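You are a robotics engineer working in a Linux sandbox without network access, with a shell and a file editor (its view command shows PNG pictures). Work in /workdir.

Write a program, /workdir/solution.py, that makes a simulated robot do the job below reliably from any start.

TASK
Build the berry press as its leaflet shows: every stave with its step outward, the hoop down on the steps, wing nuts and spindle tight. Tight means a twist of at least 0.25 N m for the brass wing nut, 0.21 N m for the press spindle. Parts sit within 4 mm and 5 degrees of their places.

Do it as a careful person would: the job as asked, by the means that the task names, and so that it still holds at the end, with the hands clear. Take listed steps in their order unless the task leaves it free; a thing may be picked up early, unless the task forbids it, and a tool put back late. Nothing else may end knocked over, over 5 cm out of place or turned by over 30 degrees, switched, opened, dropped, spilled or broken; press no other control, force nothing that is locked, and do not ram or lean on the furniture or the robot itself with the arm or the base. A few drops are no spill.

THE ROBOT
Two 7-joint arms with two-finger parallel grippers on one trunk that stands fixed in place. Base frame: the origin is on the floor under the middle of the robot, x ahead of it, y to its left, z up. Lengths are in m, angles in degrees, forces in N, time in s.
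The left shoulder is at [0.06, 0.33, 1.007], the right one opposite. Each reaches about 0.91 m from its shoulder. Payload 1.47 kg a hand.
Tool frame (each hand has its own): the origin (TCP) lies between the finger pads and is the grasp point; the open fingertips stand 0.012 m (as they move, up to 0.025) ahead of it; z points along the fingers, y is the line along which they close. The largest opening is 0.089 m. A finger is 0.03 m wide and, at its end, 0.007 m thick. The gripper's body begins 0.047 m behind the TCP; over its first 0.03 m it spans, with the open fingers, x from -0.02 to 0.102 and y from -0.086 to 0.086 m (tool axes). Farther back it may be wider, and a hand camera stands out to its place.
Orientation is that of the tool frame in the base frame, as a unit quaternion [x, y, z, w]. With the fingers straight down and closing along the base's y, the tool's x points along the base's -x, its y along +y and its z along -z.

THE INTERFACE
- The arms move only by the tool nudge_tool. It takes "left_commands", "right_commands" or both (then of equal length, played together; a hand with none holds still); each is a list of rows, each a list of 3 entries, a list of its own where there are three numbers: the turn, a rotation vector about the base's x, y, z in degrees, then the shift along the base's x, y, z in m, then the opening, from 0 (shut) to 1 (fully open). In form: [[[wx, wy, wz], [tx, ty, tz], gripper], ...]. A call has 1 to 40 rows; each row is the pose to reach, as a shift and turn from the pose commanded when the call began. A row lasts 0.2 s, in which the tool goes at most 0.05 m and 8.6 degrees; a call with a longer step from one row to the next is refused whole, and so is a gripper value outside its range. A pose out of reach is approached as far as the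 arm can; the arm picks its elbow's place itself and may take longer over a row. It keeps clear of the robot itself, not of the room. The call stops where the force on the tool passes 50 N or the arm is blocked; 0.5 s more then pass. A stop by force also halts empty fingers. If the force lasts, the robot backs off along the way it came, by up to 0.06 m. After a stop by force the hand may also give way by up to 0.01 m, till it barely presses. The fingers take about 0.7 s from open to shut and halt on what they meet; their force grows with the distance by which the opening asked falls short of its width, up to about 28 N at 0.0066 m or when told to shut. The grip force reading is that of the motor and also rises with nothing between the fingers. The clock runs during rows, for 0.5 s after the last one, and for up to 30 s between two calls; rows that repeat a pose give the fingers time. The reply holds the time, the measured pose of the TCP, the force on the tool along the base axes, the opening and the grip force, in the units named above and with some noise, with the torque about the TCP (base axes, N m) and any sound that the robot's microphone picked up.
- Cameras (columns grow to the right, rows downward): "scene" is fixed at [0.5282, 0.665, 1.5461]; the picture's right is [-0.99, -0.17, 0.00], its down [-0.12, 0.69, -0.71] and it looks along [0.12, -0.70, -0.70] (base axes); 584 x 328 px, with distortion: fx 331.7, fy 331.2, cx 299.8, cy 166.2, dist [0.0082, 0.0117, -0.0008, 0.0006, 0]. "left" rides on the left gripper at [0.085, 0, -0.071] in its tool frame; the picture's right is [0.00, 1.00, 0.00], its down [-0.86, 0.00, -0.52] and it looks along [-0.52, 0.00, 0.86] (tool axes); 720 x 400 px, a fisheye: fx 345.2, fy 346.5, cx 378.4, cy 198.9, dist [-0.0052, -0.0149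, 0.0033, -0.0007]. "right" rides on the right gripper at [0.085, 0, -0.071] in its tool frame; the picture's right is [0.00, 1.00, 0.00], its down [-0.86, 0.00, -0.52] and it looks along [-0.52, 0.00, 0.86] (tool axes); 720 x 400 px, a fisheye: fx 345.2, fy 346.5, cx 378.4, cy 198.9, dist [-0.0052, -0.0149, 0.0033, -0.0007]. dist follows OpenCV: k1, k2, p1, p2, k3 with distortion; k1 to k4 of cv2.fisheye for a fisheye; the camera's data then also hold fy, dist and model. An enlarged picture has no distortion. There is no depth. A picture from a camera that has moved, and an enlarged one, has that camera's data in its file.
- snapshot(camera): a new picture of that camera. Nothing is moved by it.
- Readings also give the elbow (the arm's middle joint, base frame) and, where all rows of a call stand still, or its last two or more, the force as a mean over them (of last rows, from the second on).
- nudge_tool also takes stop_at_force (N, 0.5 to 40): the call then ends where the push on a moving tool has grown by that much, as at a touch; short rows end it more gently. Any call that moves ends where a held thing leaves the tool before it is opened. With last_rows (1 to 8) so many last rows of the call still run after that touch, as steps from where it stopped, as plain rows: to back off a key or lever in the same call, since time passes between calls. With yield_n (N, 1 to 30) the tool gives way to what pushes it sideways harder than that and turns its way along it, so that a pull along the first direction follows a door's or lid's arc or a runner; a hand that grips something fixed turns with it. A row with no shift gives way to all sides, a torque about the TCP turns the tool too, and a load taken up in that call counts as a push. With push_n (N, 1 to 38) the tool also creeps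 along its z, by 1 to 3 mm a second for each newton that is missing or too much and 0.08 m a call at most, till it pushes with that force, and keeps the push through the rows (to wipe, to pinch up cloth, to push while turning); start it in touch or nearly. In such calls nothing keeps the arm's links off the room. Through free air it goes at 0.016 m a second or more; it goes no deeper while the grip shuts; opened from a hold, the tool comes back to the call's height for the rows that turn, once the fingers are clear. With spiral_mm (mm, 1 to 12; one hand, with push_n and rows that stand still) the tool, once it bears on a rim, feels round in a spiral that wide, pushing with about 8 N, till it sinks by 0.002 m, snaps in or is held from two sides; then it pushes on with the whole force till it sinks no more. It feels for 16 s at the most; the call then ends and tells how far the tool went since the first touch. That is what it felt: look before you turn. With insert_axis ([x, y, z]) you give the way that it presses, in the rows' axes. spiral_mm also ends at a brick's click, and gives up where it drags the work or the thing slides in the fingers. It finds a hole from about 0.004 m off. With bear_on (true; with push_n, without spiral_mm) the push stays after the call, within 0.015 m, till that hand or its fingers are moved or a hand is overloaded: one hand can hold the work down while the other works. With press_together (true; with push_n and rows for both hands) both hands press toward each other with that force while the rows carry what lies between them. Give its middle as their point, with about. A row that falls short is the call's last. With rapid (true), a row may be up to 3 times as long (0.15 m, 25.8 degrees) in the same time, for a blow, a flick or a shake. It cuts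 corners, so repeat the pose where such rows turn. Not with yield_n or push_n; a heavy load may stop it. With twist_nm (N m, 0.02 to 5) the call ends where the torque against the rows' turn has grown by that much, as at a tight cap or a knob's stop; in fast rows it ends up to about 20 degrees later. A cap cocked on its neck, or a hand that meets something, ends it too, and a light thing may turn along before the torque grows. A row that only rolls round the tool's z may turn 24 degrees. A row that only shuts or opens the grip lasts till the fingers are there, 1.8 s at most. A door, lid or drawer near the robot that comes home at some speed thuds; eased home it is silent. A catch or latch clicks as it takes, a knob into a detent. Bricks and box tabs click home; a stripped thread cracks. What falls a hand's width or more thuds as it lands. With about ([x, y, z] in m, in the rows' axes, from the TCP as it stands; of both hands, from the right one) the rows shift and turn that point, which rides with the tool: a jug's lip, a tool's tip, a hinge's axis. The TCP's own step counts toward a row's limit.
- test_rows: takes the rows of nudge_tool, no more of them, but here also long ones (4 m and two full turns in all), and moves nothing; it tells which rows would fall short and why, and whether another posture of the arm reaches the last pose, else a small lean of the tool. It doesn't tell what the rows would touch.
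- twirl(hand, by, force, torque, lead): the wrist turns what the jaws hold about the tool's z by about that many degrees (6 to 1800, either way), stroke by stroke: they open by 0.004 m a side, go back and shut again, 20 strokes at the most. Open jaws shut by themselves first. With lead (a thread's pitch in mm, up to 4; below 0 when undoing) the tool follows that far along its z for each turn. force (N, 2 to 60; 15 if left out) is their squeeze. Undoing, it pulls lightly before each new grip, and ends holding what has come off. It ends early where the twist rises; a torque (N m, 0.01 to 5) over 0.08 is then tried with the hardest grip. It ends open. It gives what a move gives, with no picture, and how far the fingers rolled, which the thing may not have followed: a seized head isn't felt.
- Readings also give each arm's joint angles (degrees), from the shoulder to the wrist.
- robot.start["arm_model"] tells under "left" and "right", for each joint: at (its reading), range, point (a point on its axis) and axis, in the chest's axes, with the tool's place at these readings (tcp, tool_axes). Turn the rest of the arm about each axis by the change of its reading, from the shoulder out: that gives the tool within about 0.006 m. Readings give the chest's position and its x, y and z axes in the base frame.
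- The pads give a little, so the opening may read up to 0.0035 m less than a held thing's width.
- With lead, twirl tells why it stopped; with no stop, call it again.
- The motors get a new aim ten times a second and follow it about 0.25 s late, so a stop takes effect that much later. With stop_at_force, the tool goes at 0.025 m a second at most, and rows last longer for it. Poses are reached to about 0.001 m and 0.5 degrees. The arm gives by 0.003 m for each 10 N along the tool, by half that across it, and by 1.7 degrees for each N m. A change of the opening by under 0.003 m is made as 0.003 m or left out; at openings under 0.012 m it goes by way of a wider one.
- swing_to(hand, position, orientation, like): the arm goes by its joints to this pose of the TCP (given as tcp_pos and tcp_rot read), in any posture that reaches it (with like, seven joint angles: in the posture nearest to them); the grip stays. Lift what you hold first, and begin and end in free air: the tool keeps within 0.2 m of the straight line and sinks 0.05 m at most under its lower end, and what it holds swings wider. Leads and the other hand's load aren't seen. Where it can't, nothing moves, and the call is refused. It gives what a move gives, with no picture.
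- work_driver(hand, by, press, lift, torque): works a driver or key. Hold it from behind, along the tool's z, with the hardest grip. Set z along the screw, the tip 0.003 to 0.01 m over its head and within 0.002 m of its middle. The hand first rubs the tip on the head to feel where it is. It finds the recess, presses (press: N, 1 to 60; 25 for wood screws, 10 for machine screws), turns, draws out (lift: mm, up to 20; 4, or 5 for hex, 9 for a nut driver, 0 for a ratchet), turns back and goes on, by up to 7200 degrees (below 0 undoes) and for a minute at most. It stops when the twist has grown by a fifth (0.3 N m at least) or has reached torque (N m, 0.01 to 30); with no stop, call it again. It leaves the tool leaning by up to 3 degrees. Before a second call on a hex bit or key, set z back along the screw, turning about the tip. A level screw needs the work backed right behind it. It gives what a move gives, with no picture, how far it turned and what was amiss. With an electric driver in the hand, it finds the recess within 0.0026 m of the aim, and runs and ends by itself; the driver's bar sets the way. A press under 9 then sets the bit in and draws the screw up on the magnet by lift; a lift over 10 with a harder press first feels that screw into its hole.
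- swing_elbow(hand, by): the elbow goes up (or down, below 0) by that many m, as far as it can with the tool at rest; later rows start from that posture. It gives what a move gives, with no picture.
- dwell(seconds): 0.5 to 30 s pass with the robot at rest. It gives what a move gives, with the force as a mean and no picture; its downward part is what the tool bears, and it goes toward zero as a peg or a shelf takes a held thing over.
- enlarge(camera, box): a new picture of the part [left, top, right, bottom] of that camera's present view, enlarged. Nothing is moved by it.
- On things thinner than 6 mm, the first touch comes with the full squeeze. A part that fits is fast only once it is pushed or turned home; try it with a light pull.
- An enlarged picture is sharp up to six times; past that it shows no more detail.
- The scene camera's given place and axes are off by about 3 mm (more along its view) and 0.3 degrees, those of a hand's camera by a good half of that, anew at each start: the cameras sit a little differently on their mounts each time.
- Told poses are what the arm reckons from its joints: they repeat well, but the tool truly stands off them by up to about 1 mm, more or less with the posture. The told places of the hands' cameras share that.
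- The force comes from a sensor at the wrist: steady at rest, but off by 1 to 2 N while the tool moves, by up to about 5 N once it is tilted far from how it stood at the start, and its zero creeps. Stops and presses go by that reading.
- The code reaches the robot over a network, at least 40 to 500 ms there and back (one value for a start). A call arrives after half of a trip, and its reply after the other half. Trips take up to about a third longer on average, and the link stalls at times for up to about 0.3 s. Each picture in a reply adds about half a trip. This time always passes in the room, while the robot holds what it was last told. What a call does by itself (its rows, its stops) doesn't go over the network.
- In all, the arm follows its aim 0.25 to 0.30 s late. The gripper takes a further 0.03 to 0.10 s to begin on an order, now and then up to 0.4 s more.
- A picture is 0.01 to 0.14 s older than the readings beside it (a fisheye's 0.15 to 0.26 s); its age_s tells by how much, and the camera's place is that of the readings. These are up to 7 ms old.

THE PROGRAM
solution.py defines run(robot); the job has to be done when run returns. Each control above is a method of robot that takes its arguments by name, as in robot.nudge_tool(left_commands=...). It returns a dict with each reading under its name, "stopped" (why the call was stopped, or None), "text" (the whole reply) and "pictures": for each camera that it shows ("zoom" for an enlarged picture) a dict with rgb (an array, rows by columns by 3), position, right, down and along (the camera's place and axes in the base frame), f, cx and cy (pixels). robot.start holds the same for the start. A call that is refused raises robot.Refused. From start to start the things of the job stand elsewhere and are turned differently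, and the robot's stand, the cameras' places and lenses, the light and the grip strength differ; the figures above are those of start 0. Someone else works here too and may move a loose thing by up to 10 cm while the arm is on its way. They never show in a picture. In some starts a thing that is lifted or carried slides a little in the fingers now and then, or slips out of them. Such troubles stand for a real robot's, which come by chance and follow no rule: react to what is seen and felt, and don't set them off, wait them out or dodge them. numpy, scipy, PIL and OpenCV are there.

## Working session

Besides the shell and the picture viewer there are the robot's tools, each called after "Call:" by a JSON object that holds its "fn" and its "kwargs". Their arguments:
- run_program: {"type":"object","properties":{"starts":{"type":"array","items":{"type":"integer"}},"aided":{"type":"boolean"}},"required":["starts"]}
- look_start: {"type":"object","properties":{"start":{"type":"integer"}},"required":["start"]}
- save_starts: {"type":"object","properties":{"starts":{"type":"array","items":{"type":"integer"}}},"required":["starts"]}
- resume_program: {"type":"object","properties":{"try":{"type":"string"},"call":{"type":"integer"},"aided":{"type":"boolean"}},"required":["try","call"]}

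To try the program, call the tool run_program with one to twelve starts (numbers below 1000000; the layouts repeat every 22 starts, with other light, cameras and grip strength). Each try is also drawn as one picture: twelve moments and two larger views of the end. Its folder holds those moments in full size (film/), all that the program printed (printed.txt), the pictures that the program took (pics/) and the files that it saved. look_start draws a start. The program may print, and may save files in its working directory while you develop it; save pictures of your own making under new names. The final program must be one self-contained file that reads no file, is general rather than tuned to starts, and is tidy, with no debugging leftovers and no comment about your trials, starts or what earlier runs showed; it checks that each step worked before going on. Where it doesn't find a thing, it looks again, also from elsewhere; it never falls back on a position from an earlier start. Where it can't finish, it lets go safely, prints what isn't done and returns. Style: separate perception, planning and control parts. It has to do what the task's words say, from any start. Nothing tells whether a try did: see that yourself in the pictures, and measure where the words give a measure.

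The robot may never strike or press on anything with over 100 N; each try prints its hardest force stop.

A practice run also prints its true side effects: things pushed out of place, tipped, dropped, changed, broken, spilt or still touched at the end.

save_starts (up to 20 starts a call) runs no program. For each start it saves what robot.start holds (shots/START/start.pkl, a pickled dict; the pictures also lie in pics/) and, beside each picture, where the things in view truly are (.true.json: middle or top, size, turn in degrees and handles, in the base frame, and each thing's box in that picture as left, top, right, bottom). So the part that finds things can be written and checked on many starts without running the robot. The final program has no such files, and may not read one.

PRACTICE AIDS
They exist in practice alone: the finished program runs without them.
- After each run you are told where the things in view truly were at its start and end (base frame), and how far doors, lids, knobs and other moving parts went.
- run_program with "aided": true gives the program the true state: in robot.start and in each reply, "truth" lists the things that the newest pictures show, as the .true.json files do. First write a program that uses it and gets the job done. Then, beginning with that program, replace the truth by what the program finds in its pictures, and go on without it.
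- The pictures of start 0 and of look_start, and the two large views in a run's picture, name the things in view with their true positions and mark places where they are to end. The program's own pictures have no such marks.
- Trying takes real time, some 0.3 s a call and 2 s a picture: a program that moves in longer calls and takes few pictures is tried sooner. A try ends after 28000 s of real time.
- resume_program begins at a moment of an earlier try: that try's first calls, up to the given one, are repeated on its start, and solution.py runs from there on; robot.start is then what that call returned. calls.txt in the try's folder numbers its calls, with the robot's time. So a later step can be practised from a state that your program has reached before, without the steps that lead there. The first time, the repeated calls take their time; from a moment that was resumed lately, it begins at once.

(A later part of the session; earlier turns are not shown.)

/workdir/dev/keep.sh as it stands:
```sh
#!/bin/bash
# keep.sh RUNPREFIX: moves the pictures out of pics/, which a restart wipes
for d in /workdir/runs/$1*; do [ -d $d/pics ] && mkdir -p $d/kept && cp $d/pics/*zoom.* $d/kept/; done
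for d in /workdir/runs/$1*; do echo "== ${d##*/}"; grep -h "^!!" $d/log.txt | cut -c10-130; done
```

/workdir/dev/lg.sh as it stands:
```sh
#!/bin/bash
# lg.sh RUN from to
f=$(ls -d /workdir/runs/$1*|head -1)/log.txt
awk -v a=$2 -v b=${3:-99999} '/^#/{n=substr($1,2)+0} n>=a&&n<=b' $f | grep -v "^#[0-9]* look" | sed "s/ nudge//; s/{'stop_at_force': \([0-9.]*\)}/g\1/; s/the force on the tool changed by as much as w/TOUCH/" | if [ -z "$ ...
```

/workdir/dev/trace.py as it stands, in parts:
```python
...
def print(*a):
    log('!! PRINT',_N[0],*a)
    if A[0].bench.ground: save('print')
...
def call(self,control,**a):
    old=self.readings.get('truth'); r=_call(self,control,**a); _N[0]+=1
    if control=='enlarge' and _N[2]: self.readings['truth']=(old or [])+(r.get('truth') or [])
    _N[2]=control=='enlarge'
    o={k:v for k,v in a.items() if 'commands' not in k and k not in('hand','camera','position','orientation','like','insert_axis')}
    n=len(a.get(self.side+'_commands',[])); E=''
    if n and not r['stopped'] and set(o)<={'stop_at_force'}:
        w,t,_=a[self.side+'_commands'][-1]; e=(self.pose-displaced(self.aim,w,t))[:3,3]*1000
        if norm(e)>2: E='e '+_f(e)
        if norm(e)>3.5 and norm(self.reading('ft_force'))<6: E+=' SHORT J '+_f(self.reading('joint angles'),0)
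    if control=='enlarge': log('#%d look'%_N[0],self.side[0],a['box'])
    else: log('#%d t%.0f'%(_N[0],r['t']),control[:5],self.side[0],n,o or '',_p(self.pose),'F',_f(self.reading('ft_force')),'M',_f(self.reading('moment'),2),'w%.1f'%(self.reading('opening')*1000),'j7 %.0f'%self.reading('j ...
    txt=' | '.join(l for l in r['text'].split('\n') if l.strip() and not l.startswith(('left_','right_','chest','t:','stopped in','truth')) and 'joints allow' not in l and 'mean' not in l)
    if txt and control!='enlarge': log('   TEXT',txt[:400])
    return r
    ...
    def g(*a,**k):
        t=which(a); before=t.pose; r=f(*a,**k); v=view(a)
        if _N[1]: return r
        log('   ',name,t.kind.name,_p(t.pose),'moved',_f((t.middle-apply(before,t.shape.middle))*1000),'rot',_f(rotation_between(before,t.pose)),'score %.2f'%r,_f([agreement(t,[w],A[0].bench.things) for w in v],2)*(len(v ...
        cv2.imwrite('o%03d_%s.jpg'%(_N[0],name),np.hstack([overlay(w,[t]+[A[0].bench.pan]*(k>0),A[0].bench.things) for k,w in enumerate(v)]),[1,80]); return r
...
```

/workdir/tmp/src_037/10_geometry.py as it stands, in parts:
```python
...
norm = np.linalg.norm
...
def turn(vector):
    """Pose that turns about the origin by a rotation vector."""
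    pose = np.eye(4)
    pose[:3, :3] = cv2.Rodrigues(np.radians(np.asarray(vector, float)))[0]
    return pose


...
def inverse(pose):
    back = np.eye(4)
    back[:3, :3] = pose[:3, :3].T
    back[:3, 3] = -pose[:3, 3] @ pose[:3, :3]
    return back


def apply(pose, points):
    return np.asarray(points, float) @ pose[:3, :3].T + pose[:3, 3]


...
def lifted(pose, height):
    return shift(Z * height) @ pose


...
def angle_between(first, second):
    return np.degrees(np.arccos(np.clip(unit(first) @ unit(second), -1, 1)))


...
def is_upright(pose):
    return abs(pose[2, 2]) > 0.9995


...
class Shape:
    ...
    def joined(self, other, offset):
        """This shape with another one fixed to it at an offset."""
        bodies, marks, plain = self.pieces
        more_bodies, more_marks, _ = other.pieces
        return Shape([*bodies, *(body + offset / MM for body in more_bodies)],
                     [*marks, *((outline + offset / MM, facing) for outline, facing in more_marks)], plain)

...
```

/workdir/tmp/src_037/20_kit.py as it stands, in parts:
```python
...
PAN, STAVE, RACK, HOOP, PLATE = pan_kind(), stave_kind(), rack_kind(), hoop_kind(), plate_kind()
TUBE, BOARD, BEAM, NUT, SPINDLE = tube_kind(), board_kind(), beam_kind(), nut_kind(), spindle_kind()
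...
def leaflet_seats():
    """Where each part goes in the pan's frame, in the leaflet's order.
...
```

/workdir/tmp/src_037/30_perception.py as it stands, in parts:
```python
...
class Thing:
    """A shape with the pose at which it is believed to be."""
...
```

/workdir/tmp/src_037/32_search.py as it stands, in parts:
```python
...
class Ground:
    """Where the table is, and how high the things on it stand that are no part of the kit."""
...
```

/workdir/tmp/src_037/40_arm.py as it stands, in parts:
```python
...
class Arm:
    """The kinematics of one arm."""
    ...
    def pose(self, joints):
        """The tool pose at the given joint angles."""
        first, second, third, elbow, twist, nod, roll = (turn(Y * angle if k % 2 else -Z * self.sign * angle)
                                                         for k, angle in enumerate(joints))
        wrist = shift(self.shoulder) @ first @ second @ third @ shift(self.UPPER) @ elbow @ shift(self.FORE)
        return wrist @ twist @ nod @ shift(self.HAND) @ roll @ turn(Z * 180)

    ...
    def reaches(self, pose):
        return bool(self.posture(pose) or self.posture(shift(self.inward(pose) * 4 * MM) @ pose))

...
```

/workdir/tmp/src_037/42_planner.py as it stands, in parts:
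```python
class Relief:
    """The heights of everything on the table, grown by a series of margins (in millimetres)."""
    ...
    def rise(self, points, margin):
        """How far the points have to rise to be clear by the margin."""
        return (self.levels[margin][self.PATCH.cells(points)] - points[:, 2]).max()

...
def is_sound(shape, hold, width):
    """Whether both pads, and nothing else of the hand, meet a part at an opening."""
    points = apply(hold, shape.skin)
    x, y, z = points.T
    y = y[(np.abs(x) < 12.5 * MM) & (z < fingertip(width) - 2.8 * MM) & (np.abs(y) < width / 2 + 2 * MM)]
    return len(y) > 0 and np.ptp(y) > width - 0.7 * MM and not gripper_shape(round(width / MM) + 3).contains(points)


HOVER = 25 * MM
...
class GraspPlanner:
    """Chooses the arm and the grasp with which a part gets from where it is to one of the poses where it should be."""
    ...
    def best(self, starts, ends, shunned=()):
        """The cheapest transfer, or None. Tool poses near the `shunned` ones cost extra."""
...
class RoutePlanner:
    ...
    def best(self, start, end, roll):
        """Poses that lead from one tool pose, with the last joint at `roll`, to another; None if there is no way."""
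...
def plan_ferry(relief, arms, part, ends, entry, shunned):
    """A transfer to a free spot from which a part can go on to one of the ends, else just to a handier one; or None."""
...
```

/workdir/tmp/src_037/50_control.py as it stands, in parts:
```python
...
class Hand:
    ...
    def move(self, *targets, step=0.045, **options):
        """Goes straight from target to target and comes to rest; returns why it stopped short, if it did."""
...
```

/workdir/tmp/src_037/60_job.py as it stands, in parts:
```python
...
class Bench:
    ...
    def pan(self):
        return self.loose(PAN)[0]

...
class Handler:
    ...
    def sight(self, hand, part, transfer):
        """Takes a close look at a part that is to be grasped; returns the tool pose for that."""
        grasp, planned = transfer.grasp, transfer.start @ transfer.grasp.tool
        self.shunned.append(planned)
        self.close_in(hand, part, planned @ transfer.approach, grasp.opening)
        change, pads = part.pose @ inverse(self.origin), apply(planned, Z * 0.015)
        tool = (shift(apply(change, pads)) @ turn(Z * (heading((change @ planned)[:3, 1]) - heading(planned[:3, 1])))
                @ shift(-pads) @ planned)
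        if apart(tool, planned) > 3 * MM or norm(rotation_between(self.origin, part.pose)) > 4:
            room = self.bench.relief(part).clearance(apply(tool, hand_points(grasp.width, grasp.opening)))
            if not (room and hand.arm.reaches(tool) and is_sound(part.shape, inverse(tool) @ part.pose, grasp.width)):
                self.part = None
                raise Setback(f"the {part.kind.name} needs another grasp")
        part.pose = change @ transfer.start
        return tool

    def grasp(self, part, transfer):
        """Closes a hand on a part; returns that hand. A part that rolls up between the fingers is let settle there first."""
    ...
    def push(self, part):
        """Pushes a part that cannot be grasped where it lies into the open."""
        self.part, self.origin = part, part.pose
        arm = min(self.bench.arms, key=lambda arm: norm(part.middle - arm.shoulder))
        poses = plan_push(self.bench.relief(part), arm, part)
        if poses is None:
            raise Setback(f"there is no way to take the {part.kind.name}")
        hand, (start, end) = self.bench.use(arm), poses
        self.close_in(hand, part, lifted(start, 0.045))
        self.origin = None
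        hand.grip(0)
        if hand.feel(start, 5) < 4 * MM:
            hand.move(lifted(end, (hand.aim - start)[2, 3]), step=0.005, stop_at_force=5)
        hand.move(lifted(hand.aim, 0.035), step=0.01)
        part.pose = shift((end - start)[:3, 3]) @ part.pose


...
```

Call:
{"fn": "run_program", "kwargs": {"starts": [308,330,352,301,323,345,287,302,307]}}

```text
start 308: the program ran to its end; ended at 1541 s after 575 calls; force stops 0; side effects: none; picture: runs/037_start308/film.png
truly, at the start (base frame, m): berry press pan middle [0.757, -0.015, 0.825], turned -93.0 degrees; oak stave middle [0.563, 0.325, 0.8], turned 1.0 degrees; oak stave middle [0.563, 0.277, 0.8], turned 1.0 degrees; oak stave middle [0.564, 0.229, 0.8], turned 1.0 degrees; oak stave middle [0.619, 0.326, 0.8], turned 1.0 degrees; oak stave middle [0.619, 0.278, 0.8], turned 1.0 degrees; oak stave middle [0.62, 0.23, 0.8], turned 1.0 degrees; oak stave middle [0.536, -0.177, 0.8], turned -180.0 degrees; oak stave middle [0.536, -0.225, 0.8], turned -180.0 degrees; oak stave middle [0.536, -0.273, 0.8], turned -180.0 degrees; oak stave middle [0.592, -0.177, 0.8], turned -180.0 degrees; oak stave middle [0.592, -0.225, 0.8], turned -180.0 degrees; oak stave middle [0.592, -0.273, 0.8], turned -180.0 degrees; steel hoop middle [0.772, 0.246, 0.748], turned -24.0 degrees; round pressing plate middle [0.739, -0.238, 0.766], turned -9.0 degrees; oak cross beam middle [0.566, 0.034, 0.754], turned -73.0 degrees
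truly, at the end (base frame, m): berry press pan middle [0.603, -0.049, 0.825], turned -57.0 degrees; oak stave middle [0.677, -0.023, 0.808], turned -73.0 degrees; oak stave middle [0.559, 0.003, 0.808], turned 48.0 degrees; oak stave middle [0.626, 0.024, 0.808], turned -12.0 degrees; oak stave middle [0.543, -0.029, 0.808], turned 78.0 degrees; oak stave middle [0.59, 0.022, 0.808], turned 18.0 degrees; oak stave middle [0.657, 0.007, 0.808], turned -42.0 degrees; oak stave middle [0.678, -0.059, 0.808], turned -102.0 degrees; oak stave middle [0.632, -0.11, 0.808], turned -162.0 degrees; oak stave middle [0.564, -0.095, 0.808], turned 138.0 degrees; oak stave middle [0.545, -0.065, 0.808], turned 108.0 degrees; oak stave middle [0.662, -0.09, 0.808], turned -132.0 degrees; oak stave middle [0.596, -0.112, 0.808], turned 168.0 degrees; steel hoop middle [0.61, -0.044, 0.847], turned -57.0 degrees; round pressing plate middle [0.611, -0.043, 0.782], turned -12.0 degrees; oak cross beam middle [0.611, -0.044, 0.884], turned -57.0 degrees

start 330: the program ran to its end; ended at 1417 s after 579 calls; force stops 0; side effects: none; picture: runs/037_start330/film.png
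truly, at the start (base frame, m): berry press pan middle [0.757, -0.015, 0.825], turned -93.0 degrees; oak stave middle [0.563, 0.325, 0.8], turned 1.0 degrees; oak stave middle [0.563, 0.277, 0.8], turned 1.0 degrees; oak stave middle [0.564, 0.229, 0.8], turned 1.0 degrees; oak stave middle [0.619, 0.326, 0.8], turned 1.0 degrees; oak stave middle [0.619, 0.278, 0.8], turned 1.0 degrees; oak stave middle [0.62, 0.23, 0.8], turned 1.0 degrees; oak stave middle [0.536, -0.177, 0.8], turned -180.0 degrees; oak stave middle [0.536, -0.225, 0.8], turned -180.0 degrees; oak stave middle [0.536, -0.273, 0.8], turned -180.0 degrees; oak stave middle [0.592, -0.177, 0.8], turned -180.0 degrees; oak stave middle [0.592, -0.225, 0.8], turned -180.0 degrees; oak stave middle [0.592, -0.273, 0.8], turned -180.0 degrees; steel hoop middle [0.772, 0.246, 0.748], turned -24.0 degrees; round pressing plate middle [0.739, -0.238, 0.766], turned -9.0 degrees; oak cross beam middle [0.566, 0.034, 0.754], turned -73.0 degrees
truly, at the end (base frame, m): berry press pan middle [0.593, -0.051, 0.825], turned -61.0 degrees; oak stave middle [0.668, -0.029, 0.808], turned -76.0 degrees; oak stave middle [0.552, 0.003, 0.808], turned 44.0 degrees; oak stave middle [0.62, 0.021, 0.808], turned -16.0 degrees; oak stave middle [0.534, -0.028, 0.808], turned 75.0 degrees; oak stave middle [0.583, 0.021, 0.808], turned 14.0 degrees; oak stave middle [0.65, 0.003, 0.808], turned -46.0 degrees; oak stave middle [0.668, -0.065, 0.808], turned -106.0 degrees; oak stave middle [0.618, -0.113, 0.808], turned -166.0 degrees; oak stave middle [0.552, -0.094, 0.808], turned 134.0 degrees; oak stave middle [0.534, -0.063, 0.808], turned 104.0 degrees; oak stave middle [0.65, -0.095, 0.808], turned -136.0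 degrees; oak stave middle [0.583, -0.113, 0.808], turned 165.0 degrees; steel hoop middle [0.602, -0.046, 0.847], turned -78.0 degrees; round pressing plate middle [0.602, -0.046, 0.782], turned 54.0 degrees; oak cross beam middle [0.602, -0.046, 0.884], turned -61.0 degrees

start 352: the program ran to its end; ended at 1307 s after 602 calls; force stops 0; side effects: none; picture: runs/037_start352/film.png
truly, at the start (base frame, m): berry press pan middle [0.757, -0.015, 0.825], turned -93.0 degrees; oak stave middle [0.563, 0.325, 0.8], turned 1.0 degrees; oak stave middle [0.563, 0.277, 0.8], turned 1.0 degrees; oak stave middle [0.564, 0.229, 0.8], turned 1.0 degrees; oak stave middle [0.619, 0.326, 0.8], turned 1.0 degrees; oak stave middle [0.619, 0.278, 0.8], turned 1.0 degrees; oak stave middle [0.62, 0.23, 0.8], turned 1.0 degrees; oak stave middle [0.536, -0.177, 0.8], turned -180.0 degrees; oak stave middle [0.536, -0.225, 0.8], turned -180.0 degrees; oak stave middle [0.536, -0.273, 0.8], turned -180.0 degrees; oak stave middle [0.592, -0.177, 0.8], turned -180.0 degrees; oak stave middle [0.592, -0.225, 0.8], turned -180.0 degrees; oak stave middle [0.592, -0.273, 0.8], turned -180.0 degrees; steel hoop middle [0.772, 0.246, 0.748], turned -24.0 degrees; round pressing plate middle [0.739, -0.238, 0.766], turned -9.0 degrees; oak cross beam middle [0.566, 0.034, 0.754], turned -73.0 degrees
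truly, at the end (base frame, m): berry press pan middle [0.601, -0.05, 0.825], turned -58.0 degrees; oak stave middle [0.676, -0.025, 0.808], turned -73.0 degrees; oak stave middle [0.559, 0.002, 0.808], turned 47.0 degrees; oak stave middle [0.625, 0.022, 0.808], turned -13.0 degrees; oak stave middle [0.542, -0.03, 0.808], turned 77.0 degrees; oak stave middle [0.589, 0.021, 0.808], turned 17.0 degrees; oak stave middle [0.657, 0.006, 0.808], turned -43.0 degrees; oak stave middle [0.677, -0.061, 0.808], turned -103.0 degrees; oak stave middle [0.63, -0.111, 0.808], turned -163.0 degrees; oak stave middle [0.562, -0.096, 0.808], turned 137.0 degrees; oak stave middle [0.543, -0.065, 0.808], turned 107.0 degrees; oak stave middle [0.66, -0.092, 0.808], turned -133.0 degrees; oak stave middle [0.594, -0.113, 0.808], turned 167.0 degrees; steel hoop middle [0.608, -0.045, 0.847], turned -51.0 degrees; round pressing plate middle [0.609, -0.044, 0.782], turned 18.0 degrees; oak cross beam middle [0.61, -0.046, 0.884], turned -58.0 degrees

start 301: the program ran to its end; ended at 1285 s after 559 calls; force stops 0; side effects: none; picture: runs/037_start301/film.png
truly, at the start (base frame, m): berry press pan middle [0.73, 0.0, 0.825], turned -90.0 degrees; oak stave middle [0.562, 0.283, 0.8], turned 0.0 degrees; oak stave middle [0.562, 0.235, 0.8], turned 0.0 degrees; oak stave middle [0.562, 0.187, 0.8], turned 0.0 degrees; oak stave middle [0.618, 0.283, 0.8], turned 0.0 degrees; oak stave middle [0.618, 0.235, 0.8], turned 0.0 degrees; oak stave middle [0.618, 0.187, 0.8], turned 0.0 degrees; oak stave middle [0.562, -0.187, 0.8], turned -180.0 degrees; oak stave middle [0.562, -0.235, 0.8], turned -180.0 degrees; oak stave middle [0.562, -0.283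, 0.8], turned -180.0 degrees; oak stave middle [0.618, -0.187, 0.8], turned -180.0 degrees; oak stave middle [0.618, -0.235, 0.8], turned -180.0 degrees; oak stave middle [0.618, -0.283, 0.8], turned -180.0 degrees; steel hoop middle [0.765, 0.245, 0.748], turned -90.0 degrees; round pressing plate middle [0.795, -0.225, 0.766], turned 137.0 degrees; oak cross beam middle [0.56, 0.0, 0.754], turned -90.0 degrees
truly, at the end (base frame, m): berry press pan middle [0.597, -0.06, 0.825], turned -50.0 degrees; oak stave middle [0.667, -0.024, 0.808], turned -64.0 degrees; oak stave middle [0.548, -0.015, 0.808], turned 55.0 degrees; oak stave middle [0.61, 0.015, 0.808], turned -4.0 degrees; oak stave middle [0.536, -0.049, 0.808], turned 85.0 degrees; oak stave middle [0.575, 0.008, 0.808], turned 25.0 degrees; oak stave middle [0.644, 0.003, 0.808], turned -34.0 degrees; oak stave middle [0.674, -0.06, 0.808], turned -94.0 degrees; oak stave middle [0.634, -0.117, 0.808], turned -155.0 degrees; oak stave middle [0.565, -0.111, 0.808], turned 145.0 degrees; oak stave middle [0.542, -0.084, 0.808], turned 115.0 degrees; oak stave middle [0.662, -0.093, 0.808], turned -125.0 degrees; oak stave middle [0.599, -0.123, 0.808], turned 175.0 degrees; steel hoop middle [0.605, -0.056, 0.847], turned -104.0 degrees; round pressing plate middle [0.604, -0.054, 0.782], turned 150.0 degrees; oak cross beam middle [0.605, -0.055, 0.884], turned -50.0 degrees

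start 323: the program ran to its end; ended at 1415 s after 599 calls; force stops 1, the hardest at 50 N; side effects: none; picture: runs/037_start323/film.png
truly, at the start (base frame, m): berry press pan middle [0.73, 0.0, 0.825], turned -90.0 degrees; oak stave middle [0.562, 0.283, 0.8], turned 0.0 degrees; oak stave middle [0.562, 0.235, 0.8], turned 0.0 degrees; oak stave middle [0.562, 0.187, 0.8], turned 0.0 degrees; oak stave middle [0.618, 0.283, 0.8], turned 0.0 degrees; oak stave middle [0.618, 0.235, 0.8], turned 0.0 degrees; oak stave middle [0.618, 0.187, 0.8], turned 0.0 degrees; oak stave middle [0.562, -0.187, 0.8], turned -180.0 degrees; oak stave middle [0.562, -0.235, 0.8], turned -180.0 degrees; oak stave middle [0.562, -0.283, 0.8], turned -180.0 degrees; oak stave middle [0.618, -0.187, 0.8], turned -180.0 degrees; oak stave middle [0.618, -0.235, 0.8], turned -180.0 degrees; oak stave middle [0.618, -0.283, 0.8], turned -180.0 degrees; steel hoop middle [0.765, 0.245, 0.748], turned -90.0 degrees; round pressing plate middle [0.795, -0.225, 0.766], turned 137.0 degrees; oak cross beam middle [0.56, 0.0, 0.754], turned -90.0 degrees
truly, at the end (base frame, m): berry press pan middle [0.596, -0.063, 0.825], turned -53.0 degrees; oak stave middle [0.668, -0.031, 0.808], turned -68.0 degrees; oak stave middle [0.549, -0.015, 0.808], turned 53.0 degrees; oak stave middle [0.613, 0.012, 0.808], turned -8.0 degrees; oak stave middle [0.535, -0.047, 0.808], turned 82.0 degrees; oak stave middle [0.578, 0.007, 0.808], turned 22.0 degrees; oak stave middle [0.646, -0.002, 0.808], turned -38.0 degrees; oak stave middle [0.673, -0.067, 0.808], turned -98.0 degrees; oak stave middle [0.63, -0.121, 0.808], turned -158.0 degrees; oak stave middle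 [0.562, -0.112, 0.808], turned 142.0 degrees; oak stave middle [0.54, -0.083, 0.808], turned 112.0 degrees; oak stave middle [0.659, -0.099, 0.808], turned -128.0 degrees; oak stave middle [0.595, -0.126, 0.808], turned 172.0 degrees; steel hoop middle [0.604, -0.057, 0.847], turned -107.0 degrees; round pressing plate middle [0.605, -0.057, 0.782], turned -126.0 degrees; oak cross beam middle [0.604, -0.057, 0.884], turned -53.0 degrees

start 345: the program ran to its end; ended at 1514 s after 602 calls; force stops 0; side effects: none; picture: runs/037_start345/film.png
truly, at the start (base frame, m): berry press pan middle [0.73, 0.0, 0.825], turned -90.0 degrees; oak stave middle [0.562, 0.283, 0.8], turned 0.0 degrees; oak stave middle [0.562, 0.235, 0.8], turned 0.0 degrees; oak stave middle [0.562, 0.187, 0.8], turned 0.0 degrees; oak stave middle [0.618, 0.283, 0.8], turned 0.0 degrees; oak stave middle [0.618, 0.235, 0.8], turned 0.0 degrees; oak stave middle [0.618, 0.187, 0.8], turned 0.0 degrees; oak stave middle [0.562, -0.187, 0.8], turned -180.0 degrees; oak stave middle [0.562, -0.235, 0.8], turned -180.0 degrees; oak stave middle [0.562, -0.283, 0.8], turned -180.0 degrees; oak stave middle [0.618, -0.187, 0.8], turned -180.0 degrees; oak stave middle [0.618, -0.235, 0.8], turned -180.0 degrees; oak stave middle [0.618, -0.283, 0.8], turned -180.0 degrees; steel hoop middle [0.765, 0.245, 0.748], turned -90.0 degrees; round pressing plate middle [0.795, -0.225, 0.766], turned 137.0 degrees; oak cross beam middle [0.56, 0.0, 0.754], turned -90.0 degrees
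truly, at the end (base frame, m): berry press pan middle [0.601, -0.06, 0.825], turned -52.0 degrees; oak stave middle [0.672, -0.027, 0.808], turned -67.0 degrees; oak stave middle [0.553, -0.012, 0.809], turned 52.0 degrees; oak stave middle [0.617, 0.014, 0.809], turned -7.0 degrees; oak stave middle [0.54, -0.046, 0.808], turned 82.0 degrees; oak stave middle [0.582, 0.009, 0.809], turned 23.0 degrees; oak stave middle [0.65, 0.001, 0.808], turned -37.0 degrees; oak stave middle [0.677, -0.063, 0.808], turned -97.0 degrees; oak stave middle [0.635, -0.118, 0.808], turned -157.0 degrees; oak stave middle [0.567, -0.11, 0.808], turned 143.0 degrees; oak stave middle [0.544, -0.081, 0.808], turned 113.0 degrees; oak stave middle [0.664, -0.096, 0.808], turned -127.0 degrees; oak stave middle [0.6, -0.123, 0.808], turned 173.0 degrees; steel hoop middle [0.609, -0.056, 0.847], turned -115.0 degrees; round pressing plate middle [0.608, -0.055, 0.782], turned 82.0 degrees; oak cross beam middle [0.609, -0.054, 0.884], turned -52.0 degrees

start 287: the program ran to its end; ended at 1448 s after 586 calls; force stops 0; side effects: none; picture: runs/037_start287/film.png
truly, at the start (base frame, m): berry press pan middle [0.768, -0.016, 0.825], turned -91.0 degrees; oak stave middle [0.575, 0.337, 0.8], turned 0.0 degrees; oak stave middle [0.575, 0.289, 0.8], turned 0.0 degrees; oak stave middle [0.575, 0.241, 0.8], turned 0.0 degrees; oak stave middle [0.631, 0.337, 0.8], turned 0.0 degrees; oak stave middle [0.631, 0.289, 0.8], turned 0.0 degrees; oak stave middle [0.631, 0.241, 0.8], turned 0.0 degrees; oak stave middle [0.543, -0.179, 0.8], turned -179.0 degrees; oak stave middle [0.544, -0.227, 0.8], turned -179.0 degrees; oak stave middle [0.544,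 -0.275, 0.8], turned -179.0 degrees; oak stave middle [0.599, -0.178, 0.8], turned -179.0 degrees; oak stave middle [0.6, -0.226, 0.8], turned -179.0 degrees; oak stave middle [0.6, -0.274, 0.8], turned -179.0 degrees; steel hoop middle [0.777, 0.239, 0.748], turned -109.0 degrees; round pressing plate middle [0.725, -0.229, 0.766], turned 177.0 degrees; oak cross beam middle [0.591, 0.036, 0.754], turned -81.0 degrees
truly, at the end (base frame, m): berry press pan middle [0.596, -0.051, 0.825], turned -57.0 degrees; oak stave middle [0.536, -0.032, 0.808], turned 78.0 degrees; oak stave middle [0.552, 0.0, 0.808], turned 48.0 degrees; oak stave middle [0.618, 0.022, 0.808], turned -12.0 degrees; oak stave middle [0.67, -0.024, 0.808], turned -72.0 degrees; oak stave middle [0.582, 0.02, 0.808], turned 19.0 degrees; oak stave middle [0.65, 0.006, 0.808], turned -42.0 degrees; oak stave middle [0.672, -0.059, 0.808], turned -102.0 degrees; oak stave middle [0.626, -0.111, 0.808], turned -162.0 degrees; oak stave middle [0.558, -0.097, 0.808], turned 138.0 degrees; oak stave middle [0.538, -0.067, 0.808], turned 108.0 degrees; oak stave middle [0.656, -0.091, 0.808], turned -131.0 degrees; oak stave middle [0.59, -0.113, 0.808], turned 168.0 degrees; steel hoop middle [0.604, -0.045, 0.847], turned -140.0 degrees; round pressing plate middle [0.604, -0.045, 0.782], turned -143.0 degrees; oak cross beam middle [0.604, -0.045, 0.884], turned -56.0 degrees

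start 302: the program ran to its end; ended at 1475 s after 576 calls; force stops 0; side effects: none; picture: runs/037_start302/film.png
truly, at the start (base frame, m): berry press pan middle [0.752, -0.051, 0.825], turned 8.0 degrees; oak stave middle [0.562, 0.239, 0.8], turned -5.0 degrees; oak stave middle [0.558, 0.192, 0.8], turned -5.0 degrees; oak stave middle [0.553, 0.144, 0.8], turned -5.0 degrees; oak stave middle [0.618, 0.234, 0.8], turned -5.0 degrees; oak stave middle [0.614, 0.186, 0.8], turned -5.0 degrees; oak stave middle [0.609, 0.139, 0.8], turned -5.0 degrees; oak stave middle [0.558, -0.226, 0.8], turned -174.0 degrees; oak stave middle [0.563, -0.274, 0.8], turned -174.0 degrees; oak stave middle [0.569, -0.321, 0.8], turned -174.0 degrees; oak stave middle [0.613, -0.22, 0.8], turned -174.0 degrees; oak stave middle [0.619, -0.268, 0.8], turned -174.0 degrees; oak stave middle [0.624, -0.315, 0.8], turned -174.0 degrees; steel hoop middle [0.838, 0.233, 0.748], turned 173.0 degrees; round pressing plate middle [0.751, -0.266, 0.766], turned -84.0 degrees; oak cross beam middle [0.544, -0.047, 0.754], turned -91.0 degrees
truly, at the end (base frame, m): berry press pan middle [0.592, -0.068, 0.825], turned -44.0 degrees; oak stave middle [0.668, -0.061, 0.808], turned -89.0 degrees; oak stave middle [0.538, -0.028, 0.808], turned 61.0 degrees; oak stave middle [0.598, 0.007, 0.808], turned 1.0 degrees; oak stave middle [0.658, -0.026, 0.808], turned -59.0 degrees; oak stave middle [0.563, -0.002, 0.808], turned 31.0 degrees; oak stave middle [0.632, -0.001, 0.808], turned -29.0 degrees; oak stave middle [0.539, -0.097, 0.808], turned 121.0 degrees; oak stave middle [0.634, -0.122, 0.808], turned -150.0 degrees; oak stave middle [0.564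, -0.122, 0.808], turned 151.0 degrees; oak stave middle [0.529, -0.063, 0.808], turned 91.0 degrees; oak stave middle [0.659, -0.096, 0.808], turned -119.0 degrees; oak stave middle [0.599, -0.131, 0.808], turned -179.0 degrees; steel hoop middle [0.599, -0.062, 0.847], turned 157.0 degrees; round pressing plate middle [0.599, -0.062, 0.782], turned -13.0 degrees; oak cross beam middle [0.599, -0.062, 0.884], turned -44.0 degrees

start 307: the program ran to its end; ended at 1337 s after 567 calls; force stops 0; side effects: none; picture: runs/037_start307/film.png
truly, at the start (base frame, m): berry press pan middle [0.78, 0.0, 0.825], turned -91.0 degrees; oak stave middle [0.547, 0.271, 0.8], turned 2.0 degrees; oak stave middle [0.548, 0.223, 0.8], turned 2.0 degrees; oak stave middle [0.549, 0.175, 0.8], turned 2.0 degrees; oak stave middle [0.603, 0.272, 0.8], turned 2.0 degrees; oak stave middle [0.604, 0.224, 0.8], turned 2.0 degrees; oak stave middle [0.605, 0.176, 0.8], turned 2.0 degrees; oak stave middle [0.539, -0.193, 0.8], turned -176.0 degrees; oak stave middle [0.543, -0.241, 0.8], turned -176.0 degrees; oak stave middle [0.546, -0.289, 0.8], turned -176.0 degrees; oak stave middle [0.595, -0.189, 0.8], turned -176.0 degrees; oak stave middle [0.599, -0.237, 0.8], turned -176.0 degrees; oak stave middle [0.602, -0.285, 0.8], turned -176.0 degrees; steel hoop middle [0.742, 0.267, 0.748], turned 106.0 degrees; round pressing plate middle [0.798, -0.227, 0.766], turned 148.0 degrees; oak cross beam middle [0.562, -0.018, 0.754], turned -107.0 degrees
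truly, at the end (base frame, m): berry press pan middle [0.594, -0.055, 0.825], turned -67.0 degrees; oak stave middle [0.671, -0.041, 0.808], turned -82.0 degrees; oak stave middle [0.56, 0.004, 0.808], turned 38.0 degrees; oak stave middle [0.629, 0.013, 0.808], turned -22.0 degrees; oak stave middle [0.539, -0.025, 0.808], turned 68.0 degrees; oak stave middle [0.593, 0.018, 0.808], turned 8.0 degrees; oak stave middle [0.658, -0.008, 0.808], turned -52.0 degrees; oak stave middle [0.667, -0.077, 0.808], turned -112.0 degrees; oak stave middle [0.612, -0.119, 0.808], turned -172.0 degrees; oak stave middle [0.548, -0.093, 0.808], turned 128.0 degrees; oak stave middle [0.534, -0.06, 0.808], turned 98.0 degrees; oak stave middle [0.646, -0.106, 0.808], turned -142.0 degrees; oak stave middle [0.577, -0.115, 0.808], turned 158.0 degrees; steel hoop middle [0.603, -0.052, 0.847], turned 103.0 degrees; round pressing plate middle [0.604, -0.052, 0.782], turned -172.0 degrees; oak cross beam middle [0.603, -0.051, 0.884], turned -67.0 degrees
```

```bash
cd /workdir; dev/keep.sh 037; grep -n "50 N\|force passed\|overload" runs/037_start323/log.txt | cut -c1-220; awk '/^#/{for(i=1;i<=NF;i++) if($i=="F"){f=sqrt($(i+1)^2+$(i+2)^2+$(i+3)^2); if(f>20) print}}' runs/037_start323/log.txt | cut -c1-200 | tail -5
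```

```text
== 037_start287
578 The berry press is built.
== 037_start301
557 The berry press is built.
== 037_start302
434 Setback: the fingers did not get round the wing nut.
574 The berry press is built.
== 037_start307
28 Setback: the fingers did not get round the beam.
566 The berry press is built.
== 037_start308
339 Setback: the fingers did not get round the wing nut.
427 Setback: the fingers did not get round the wing nut.
573 The berry press is built.
== 037_start323
277 Setback: the hoop slipped out of the fingers.
446 Setback: the wing nut needs another grasp.
598 The berry press is built.
== 037_start330
577 The berry press is built.
== 037_start345
601 The berry press is built.
== 037_start352
434 Setback: the fingers did not get round the wing nut.
447 Setback: the arm does not reach that far.
600 The berry press is built.
646:   TEXT stops so far: 1, the hardest at 50 N
648:   TEXT stops so far: 1, the hardest at 50 N
650:   TEXT stops so far: 1, the hardest at 50 N
653:   TEXT stops so far: 1, the hardest at 50 N
657:   TEXT stops so far: 1, the hardest at 50 N
661:   TEXT stops so far: 1, the hardest at 50 N
663:   TEXT stops so far: 1, the hardest at 50 N
665:   TEXT stops so far: 1, the hardest at 50 N
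667:   TEXT stops so far: 1, the hardest at 50 N
669:   TEXT stops so far: 1, the hardest at 50 N
676:   TEXT stops so far: 1, the hardest at 50 N
678:   TEXT stops so far: 1, the hardest at 50 N
680:   TEXT stops so far: 1, the hardest at 50 N
682:   TEXT stops so far: 1, the hardest at 50 N
690:   TEXT stops so far: 1, the hardest at 50 N
697:   TEXT stops so far: 1, the hardest at 50 N
699:   TEXT stops so far: 1, the hardest at 50 N
701:   TEXT stops so far: 1, the hardest at 50 N
703:   TEXT stops so far: 1, the hardest at 50 N
705:   TEXT stops so far: 1, the hardest at 50 N
707:   TEXT stops so far: 1, the hardest at 50 N
709:   TEXT stops so far: 1, the hardest at 50 N
711:   TEXT stops so far: 1, the hardest at 50 N
713:   TEXT stops so far: 1, the hardest at 50 N
715:   TEXT stops so far: 1, the hardest at 50 N
717:   TEXT stops so far: 1, the hardest at 50 N
719:   TEXT stops so far: 1, the hardest at 50 N
721:   TEXT stops so far: 1, the hardest at 50 N
723:   TEXT stops so far: 1, the hardest at 50 N
725:   TEXT stops so far: 1, the hardest at 50 N
727:   TEXT stops so far: 1, the hardest at 50 N
729:   TEXT stops so far: 1, the hardest at 50 N
731:   TEXT stops so far: 1, the hardest at 50 N
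733:   TEXT stops so far: 1, the hardest at 50 N
735:   TEXT stops so far: 1, the hardest at 50 N
737:   TEXT stops so far: 1, the hardest at 50 N
739:   TEXT stops so far: 1, the hardest at 50 N
741:   TEXT stops so far: 1, the hardest at 50 N
743:   TEXT stops so far: 1, the hardest at 50 N
745:   TEXT stops so far: 1, the hardest at 50 N
747:   TEXT stops so far: 1, the hardest at 50 N
749:   TEXT stops so far: 1, the hardest at 50 N
751:   TEXT stops so far: 1, the hardest at 50 N
753:   TEXT stops so far: 1, the hardest at 50 N
755:   TEXT stops so far: 1, the hardest at 50 N
757:   TEXT stops so far: 1, the hardest at 50 N
759:   TEXT stops so far: 1, the hardest at 50 N
761:   TEXT stops so far: 1, the hardest at 50 N
763:   TEXT stops so far: 1, the hardest at 50 N
765:   TEXT stops so far: 1, the hardest at 50 N
767:   TEXT stops so far: 1, the hardest at 50 N
769:   TEXT stops so far: 1, the hardest at 50 N
771:   TEXT stops so far: 1, the hardest at 50 N
773:   TEXT stops so far: 1, the hardest at 50 N
775:   TEXT stops so far: 1, the hardest at 50 N
777:   TEXT stops so far: 1, the hardest at 50 N
779:   TEXT stops so far: 1, the hardest at 50 N
781:   TEXT stops so far: 1, the hardest at 50 N
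783:   TEXT stops so far: 1, the hardest at 50 N
785:   TEXT stops so far: 1, the hardest at 50 N
787:   TEXT stops so far: 1, the hardest at 50 N
795:   TEXT stops so far: 1, the hardest at 50 N
798:   TEXT stops so far: 1, the hardest at 50 N
802:   TEXT stops so far: 1, the hardest at 50 N
804:   TEXT stops so far: 1, the hardest at 50 N
806:   TEXT stops so far: 1, the hardest at 50 N
808:   TEXT stops so far: 1, the hardest at 50 N
810:   TEXT stops so far: 1, the hardest at 50 N
817:   TEXT stops so far: 1, the hardest at 50 N
824:   TEXT stops so far: 1, the hardest at 50 N
826:   TEXT stops so far: 1, the hardest at 50 N
828:   TEXT stops so far: 1, the hardest at 50 N
830:   TEXT stops so far: 1, the hardest at 50 N
838:   TEXT stops so far: 1, the hardest at 50 N
845:   TEXT stops so far: 1, the hardest at 50 N
847:   TEXT stops so far: 1, the hardest at 50 N
849:   TEXT stops so far: 1, the hardest at 50 N
851:   TEXT stops so far: 1, the hardest at 50 N
853:   TEXT stops so far: 1, the hardest at 50 N
855:   TEXT stops so far: 1, the hardest at 50 N
857:   TEXT stops so far: 1, the hardest at 50 N
859:   TEXT stops so far: 1, the hardest at 50 N
861:   TEXT stops so far: 1, the hardest at 50 N
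863:   TEXT stops so far: 1, the hardest at 50 N
865:   TEXT stops so far: 1, the hardest at 50 N
867:   TEXT stops so far: 1, the hardest at 50 N
869:   TEXT stops so far: 1, the hardest at 50 N
871:   TEXT stops so far: 1, the hardest at 50 N
873:   TEXT stops so far: 1, the hardest at 50 N
875:   TEXT stops so far: 1, the hardest at 50 N
877:   TEXT stops so far: 1, the hardest at 50 N
879:   TEXT stops so far: 1, the hardest at 50 N
881:   TEXT stops so far: 1, the hardest at 50 N
883:   TEXT stops so far: 1, the hardest at 50 N
885:   TEXT stops so far: 1, the hardest at 50 N
887:   TEXT stops so far: 1, the hardest at 50 N
889:   TEXT stops so far: 1, the hardest at 50 N
891:   TEXT stops so far: 1, the hardest at 50 N
893:   TEXT stops so far: 1, the hardest at 50 N
895:   TEXT stops so far: 1, the hardest at 50 N
897:   TEXT stops so far: 1, the hardest at 50 N
899:   TEXT stops so far: 1, the hardest at 50 N
901:   TEXT stops so far: 1, the hardest at 50 N
903:   TEXT stops so far: 1, the hardest at 50 N
905:   TEXT stops so far: 1, the hardest at 50 N
907:   TEXT stops so far: 1, the hardest at 50 N
909:   TEXT stops so far: 1, the hardest at 50 N
911:   TEXT stops so far: 1, the hardest at 50 N
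913:   TEXT stops so far: 1, the hardest at 50 N
915:   TEXT stops so far: 1, the hardest at 50 N
917:   TEXT stops so far: 1, the hardest at 50 N
919:   TEXT stops so far: 1, the hardest at 50 N
921:   TEXT stops so far: 1, the hardest at 50 N
923:   TEXT stops so far: 1, the hardest at 50 N
925:   TEXT stops so far: 1, the hardest at 50 N
927:   TEXT stops so far: 1, the hardest at 50 N
929:   TEXT stops so far: 1, the hardest at 50 N
931:   TEXT stops so far: 1, the hardest at 50 N
933:   TEXT stops so far: 1, the hardest at 50 N
935:   TEXT stops so far: 1, the hardest at 50 N
937:   TEXT stops so far: 1, the hardest at 50 N
939:   TEXT stops so far: 1, the hardest at 50 N
948:   TEXT stops so far: 1, the hardest at 50 N
```

```bash
cd /workdir && sed -i "s/'stopped in','truth'/'stopped in','truth','stops so far'/" dev/trace.py
sed -n 632,668p runs/037_start323/log.txt | grep -v "stops so far\| look " | sed 's/ nudge//; s/ M [-0-9. ]*w/ w/' | cut -c1-170; echo; dev/lg.sh 037_start352 440 453 | grep -v "align\|register"
```

```text
#445 t1049 r 8  (815.9 -401.8 839.4 y89.7 t22.0) F -1.0 -0.1 -0.5 w60.1 j7 -83  
    refit wing nut (823.0 -401.0 744.6 y-121.0 t39.9) moved 3.8 -5.0 -3.0 rot -8.0 11.3 -3.3 score 0.93 0.93 0.93 
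!! PRINT 446 Setback: the wing nut needs another grasp.
#447 t1074 r 29  (777.9 -419.0 852.9 y-75.9 t18.3) F -1.0 0.1 0.1 w60.1 j7 60  
#449 t1077 r 8  (845.1 -399.4 822.4 y-75.8 t18.3) F -1.1 -0.1 0.2 w60.1 j7 65  
    refit wing nut (822.8 -399.5 744.9 y-122.5 t41.9) moved -0.2 1.2 0.0 rot 1.9 0.5 -0.4 score 0.98 0.97 0.99 
#451 t1081 r 2  (845.1 -399.6 822.6 y-75.8 t18.4) F -1.1 0.0 0.1 w0.0 j7 65  
#452 t1082 r 2  (845.1 -399.6 822.6 y-75.8 t18.4) F -1.1 -0.1 0.1 w0.0 j7 65  
#453 t1085 r 13 {'stop_at_force': 5} (845.3 -400.2 778.3 y-75.8 t18.4) F -1.0 0.1 0.1 w0.0 j7 65  
#454 t1091 r 33 {'stop_at_force': 5} (738.2 -428.9 777.5 y-75.9 t18.3) F -1.1 0.1 1.3 w0.0 j7 55  the force on the tool passed its limit at 50 
#455 t1092 r 5  (739.4 -428.9 813.6 y-75.9 t18.4) F -0.8 0.0 -0.2 w0.0 j7 56  
#456 t1098 r 22  (546.7 -388.2 1051.8 y-0.0 t38.5) F -0.9 0.0 -0.2 w88.3 j7 -8  
#458 t1101 r 10  (653.9 -517.7 1055.5 y0.1 t31.1) F -1.0 0.0 0.0 w88.3 j7 -35  
    TRACK wing nut * (730.7 -428.5 737.6 y99.8 t0.0) moved 61.1 19.8 -4.3 like 0.58 
#460 t1116 r 25  (731.1 -428.6 826.5 y-80.3 t0.3) F -0.8 0.1 -0.1 w60.5 j7 59  
    refit wing nut (731.4 -428.3 739.9 y100.1 t0.0) moved 0.7 0.2 2.4 rot -0.0 0.0 0.3 score 0.99  
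#462 t1118 r 2  (731.0 -428.8 828.6 y-79.8 t0.3) F -0.9 0.0 -0.1 w33.5 j7 58  
#463 t1121 r 14 {'stop_at_force': 7} (731.1 -428.6 768.5 y-79.8 t0.3) F -0.6 0.1 0.0 w33.5 j7 58  
#464 t1123 r 2  (731.1 -428.7 768.8 y-79.8 t0.3) F -0.8 -0.1 0.5 w20.1 j7 58  
#465 t1125 r 6  (731.0 -428.8 808.8 y-79.8 t0.3) F -0.8 0.0 -0.6 w20.1 j7 58  
#466 t1130 r 21  (672.2 -146.0 964.1 y7.1 t0.3) F -0.9 -0.3 -0.4 w20.1 j7 4  

    refit wing nut (585.5 -400.8 741.8 y100.9 t22.5) moved -0.7 -0.8 1.0 rot 21.8 -5.6 3.0 score 0.97  
#441 t964 r 2  (582.3 -413.2 828.5 y75.4 t0.4) F -0.6 0.2 -0.2 w34.3 j7 -93  
#442 t968 r 14 g7 (582.1 -413.8 766.2 y75.4 t0.4) F -0.4 0.1 -0.3 w34.3 j7 -96  
#443 t969 r 2  (582.1 -413.8 766.3 y75.4 t0.4) F -0.2 0.1 -0.2 w18.9 j7 -96  
#444 t970 r 6  (582.4 -413.4 806.1 y75.4 t0.4) F -0.4 0.1 -0.9 w18.9 j7 -94  
#445 t975 r 18  (621.1 -181.2 964.7 y16.4 t22.8) F -0.7 -0.3 -0.4 w18.9 j7 -7  
    held wing nut (624.9 -181.8 938.2 y40.3 t1.5) moved 1.1 -1.1 1.4 rot -0.5 1.0 -0.1 score 0.81 0.84 0.75 
!! PRINT 447 Setback: the arm does not reach that far.
#448 t993 r 12 g15 (619.6 -181.8 994.8 y16.5 t20.0) F -0.5 -0.1 -0.6 w18.9 j7 -8  
#449 t994 swing r 0  (683.7 -222.5 1028.4 y11.4 t1.9) F -0.4 -0.1 -0.8 w18.9 j7 -6  
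#450 t996 swing r 0  (729.4 -261.3 1079.2 y6.7 t15.7) F -0.5 0.4 -1.0 w18.9 j7 -5  
#451 t997 swing r 0  (754.1 -295.0 1144.7 y2.7 t33.5) F -0.8 0.5 -1.4 w18.9 j7 -3  
#452 t998 swing r 0  (751.8 -319.8 1222.9 y0.5 t51.4) F -1.1 0.8 -2.1 w18.9 j7 -2  
#453 t1000 swing r 0  (721.4 -329.9 1303.9 y0.5 t69.9) F -1.4 0.7 -2.1 w18.9 j7 0  
```

```bash
cd /workdir && cat > dev/r323.py <<'E'
import glob,pickle,time
for f in sorted(glob.glob('/workdir/src/[1-9]*.py')): exec(compile(open(f).read(),f,'exec'))
KINDS={k.name:k for k in (PAN,STAVE,RACK,HOOP,PLATE,TUBE,BOARD,BEAM,NUT,SPINDLE)}
th,inl,h,hs=pickle.load(open('runs/037_start323/s446.pkl','rb')); g=Ground.__new__(Ground); g.inland,g.heights=inl.astype(float),h
T=[Thing(KINDS[k],p) for k,p,_ in th]; pan=T[0]; pan.shape=PAN.shape.joined(BEAM.shape,Z*.129)
nut=[t for t in T if t.kind is NUT and t.pose[2,3]<.8][0]; arms=[Arm(s,[0,0,1.007]) for s in('left','right')]
R=Relief(g,[t for t in T if t is not nut]); seat=leaflet_seats()[-2]
ends=[lifted(pan.pose@seat.pose,seat.gap)@turn(Z*a) for a in range(0,360,20)]; entry=seat.entry-seat.gap+HOVER
print(np.round(nut.pose,3),[(t.kind.name,np.round(t.middle,3)) for t in T if norm(t.middle-nut.middle)<.2],R.rise(apply(nut.pose,NUT.shape.skin),0))
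def show(n,t): print(n,t and (round(t.cost,1),t.grasp.width,[round(angle_between((p@t.grasp.tool)[:3,2],-Z)) for p in(t.start,t.end)]))
show('firm',GraspPlanner(R,arms,NUT,entry,NUT.firm_grips).best([nut.pose],ends))
show('all',GraspPlanner(R,arms,NUT,entry).best([nut.pose],ends))
show('in place',GraspPlanner(R,arms,NUT,HOVER).best([nut.pose],[nut.pose]))
t0=time.time(); show('ferry',plan_ferry(R,arms,nut,ends,entry,[])); print(time.time()-t0)
E
OMP_NUM_THREADS=1 python dev/r323.py; python -c "
import cv2
a=cv2.imread('runs/037_start323/o450_refit.jpg'); cv2.imwrite('tmp/m.png',cv2.resize(a,None,fx=.6,fy=.6,interpolation=cv2.INTER_AREA))"
```

```text
[[-0.424  0.905  0.035  0.823]
 [-0.704 -0.305 -0.641 -0.401]
 [-0.569 -0.296  0.767  0.745]
 [ 0.     0.     0.     1.   ]] [('board', array([ 0.697, -0.365,  0.764])), ('wing nut', array([ 0.823, -0.408,  0.753]))] 0.001756901632693153
firm None
all None
in place None
ferry None
16.334346055984497
```

View /workdir/tmp/m.png

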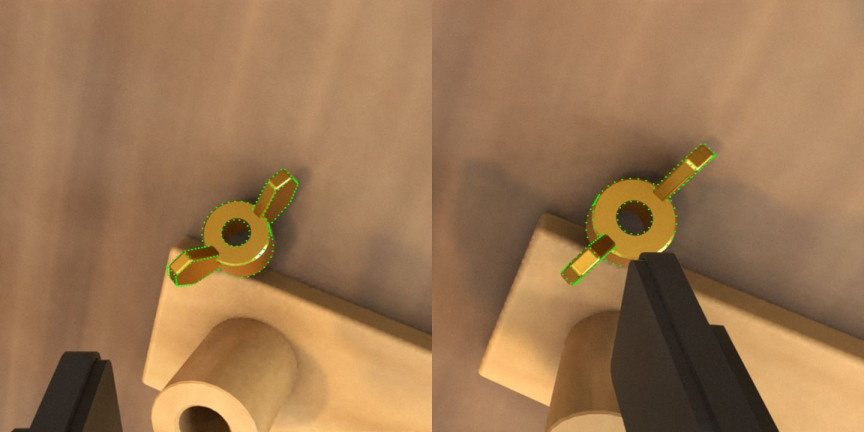

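```bash
cd /workdir && grep -n " 108[0-9]\.\| 109[0-2]\." runs/037_start323/calls.txt; cat > solution.py <<'E'
import numpy as np
def run(robot):
    d=np.array([-0.966,-0.259,0])
    def show(r): print(r['stopped'],r['t'],r['right_tcp_pos'],r['right_tcp_rot'],r['right_ft_force'])
    print(robot.start['right_tcp_pos'],robot.start['right_tcp_rot'])
    rows=[[[0,0,0],(d*0.005*k).tolist(),0] for k in range(1,33)]
    try: show(robot.nudge_tool(right_commands=rows,stop_at_force=5,yield_n=4))
    except robot.Refused as e:
        print('refused',e); show(robot.nudge_tool(right_commands=rows,yield_n=4))
    show(robot.nudge_tool(right_commands=[[[0,0,0],[0,0,0.02*k],0] for k in range(1,5)]))
    robot.enlarge(camera='right',box=[178,0,578,400])
E
```

```text
451:451 1080.9 s nudge_tool
452:452 1082.0 s nudge_tool
453:453 1085.3 s nudge_tool
454:454 1090.7 s nudge_tool
455:455 1092.4 s nudge_tool
```

Call:
{"fn": "resume_program", "kwargs": {"try": "037_start323", "call": 453}}

```text
start 323: the program ran to its end; ended at 1094 s after 3 calls; force stops 0; side effects: none; picture: runs/038_start323/film.png
truly, at the start (base frame, m): berry press pan middle [0.73, 0.0, 0.825], turned -90.0 degrees; oak stave middle [0.562, 0.283, 0.8], turned 0.0 degrees; oak stave middle [0.562, 0.235, 0.8], turned 0.0 degrees; oak stave middle [0.562, 0.187, 0.8], turned 0.0 degrees; oak stave middle [0.618, 0.283, 0.8], turned 0.0 degrees; oak stave middle [0.618, 0.235, 0.8], turned 0.0 degrees; oak stave middle [0.618, 0.187, 0.8], turned 0.0 degrees; oak stave middle [0.562, -0.187, 0.8], turned -180.0 degrees; oak stave middle [0.562, -0.235, 0.8], turned -180.0 degrees; oak stave middle [0.562, -0.283, 0.8], turned -180.0 degrees; oak stave middle [0.618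, -0.187, 0.8], turned -180.0 degrees; oak stave middle [0.618, -0.235, 0.8], turned -180.0 degrees; oak stave middle [0.618, -0.283, 0.8], turned -180.0 degrees; steel hoop middle [0.765, 0.245, 0.748], turned -90.0 degrees; round pressing plate middle [0.795, -0.225, 0.766], turned 137.0 degrees; oak cross beam middle [0.56, 0.0, 0.754], turned -90.0 degrees
truly, at the end (base frame, m): berry press pan middle [0.596, -0.063, 0.825], turned -53.0 degrees; oak stave middle [0.668, -0.031, 0.808], turned -68.0 degrees; oak stave middle [0.549, -0.015, 0.808], turned 52.0 degrees; oak stave middle [0.614, 0.012, 0.808], turned -8.0 degrees; oak stave middle [0.535, -0.048, 0.808], turned 82.0 degrees; oak stave middle [0.578, 0.007, 0.808], turned 22.0 degrees; oak stave middle [0.646, -0.002, 0.808], turned -38.0 degrees; oak stave middle [0.673, -0.067, 0.808], turned -98.0 degrees; oak stave middle [0.631, -0.121, 0.808], turned -157.0 degrees; oak stave middle [0.562, -0.112, 0.808], turned 142.0 degrees; oak stave middle [0.54, -0.083, 0.808], turned 112.0 degrees; oak stave middle [0.659, -0.099, 0.808], turned -128.0 degrees; oak stave middle [0.595, -0.126, 0.808], turned 173.0 degrees; steel hoop middle [0.603, -0.057, 0.847], turned -107.0 degrees; round pressing plate middle [0.605, -0.057, 0.782], turned -126.0 degrees; oak cross beam middle [0.604, -0.057, 0.884], turned -53.0 degrees
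[0.8452, -0.4002, 0.7783] [0.784, -0.6, 0.135, -0.086]
None 1092.4 [0.6907, -0.4411, 0.7783] [0.783, -0.601, 0.135, -0.086] [-1.2, 0.0, 0.0]
None 1093.9 [0.69, -0.4415, 0.8584] [0.783, -0.601, 0.135, -0.086] [-0.9, 0.1, -0.3]
```

```bash
cd /workdir && python - <<'E'
def sub(p,a,b):
    p='src/'+p; s=open(p).read(); assert s.count(a)==1,(p,a,s.count(a)); open(p,'w').write(s.replace(a,b))
sub('60_job.py',"hand.move(lifted(end, (hand.aim - start)[2, 3]), step=0.005, stop_at_force=5)","hand.move(lifted(end, (hand.aim - start)[2, 3]), step=0.005, stop_at_force=5, yield_n=4)")
sub('60_job.py','''            if not (room and hand.arm.reaches(tool) and is_sound(part.shape, inverse(tool) @ part.pose, grasp.width)):
''','''            tipped = angle_between(change[:3, 2], Z) > 15 and is_upright(self.origin)
            if tipped or not (room and hand.arm.reaches(tool) and is_sound(part.shape, inverse(tool) @ part.pose, grasp.width)):
''')
E
./build.sh; cp -r src tmp/src_039; cp solution.py tmp/solution_039.py; OMP_NUM_THREADS=1 python dev/dry.py 4 | cut -c1-200
```

```text
2335 solution.py
L4 31s pan(602, 65, -59) rod670 pan:R3.4/15>15/r20,20 pla:R4.1/15>15/r20,5 spi:R6.2/26>60/r12,5/w13
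```

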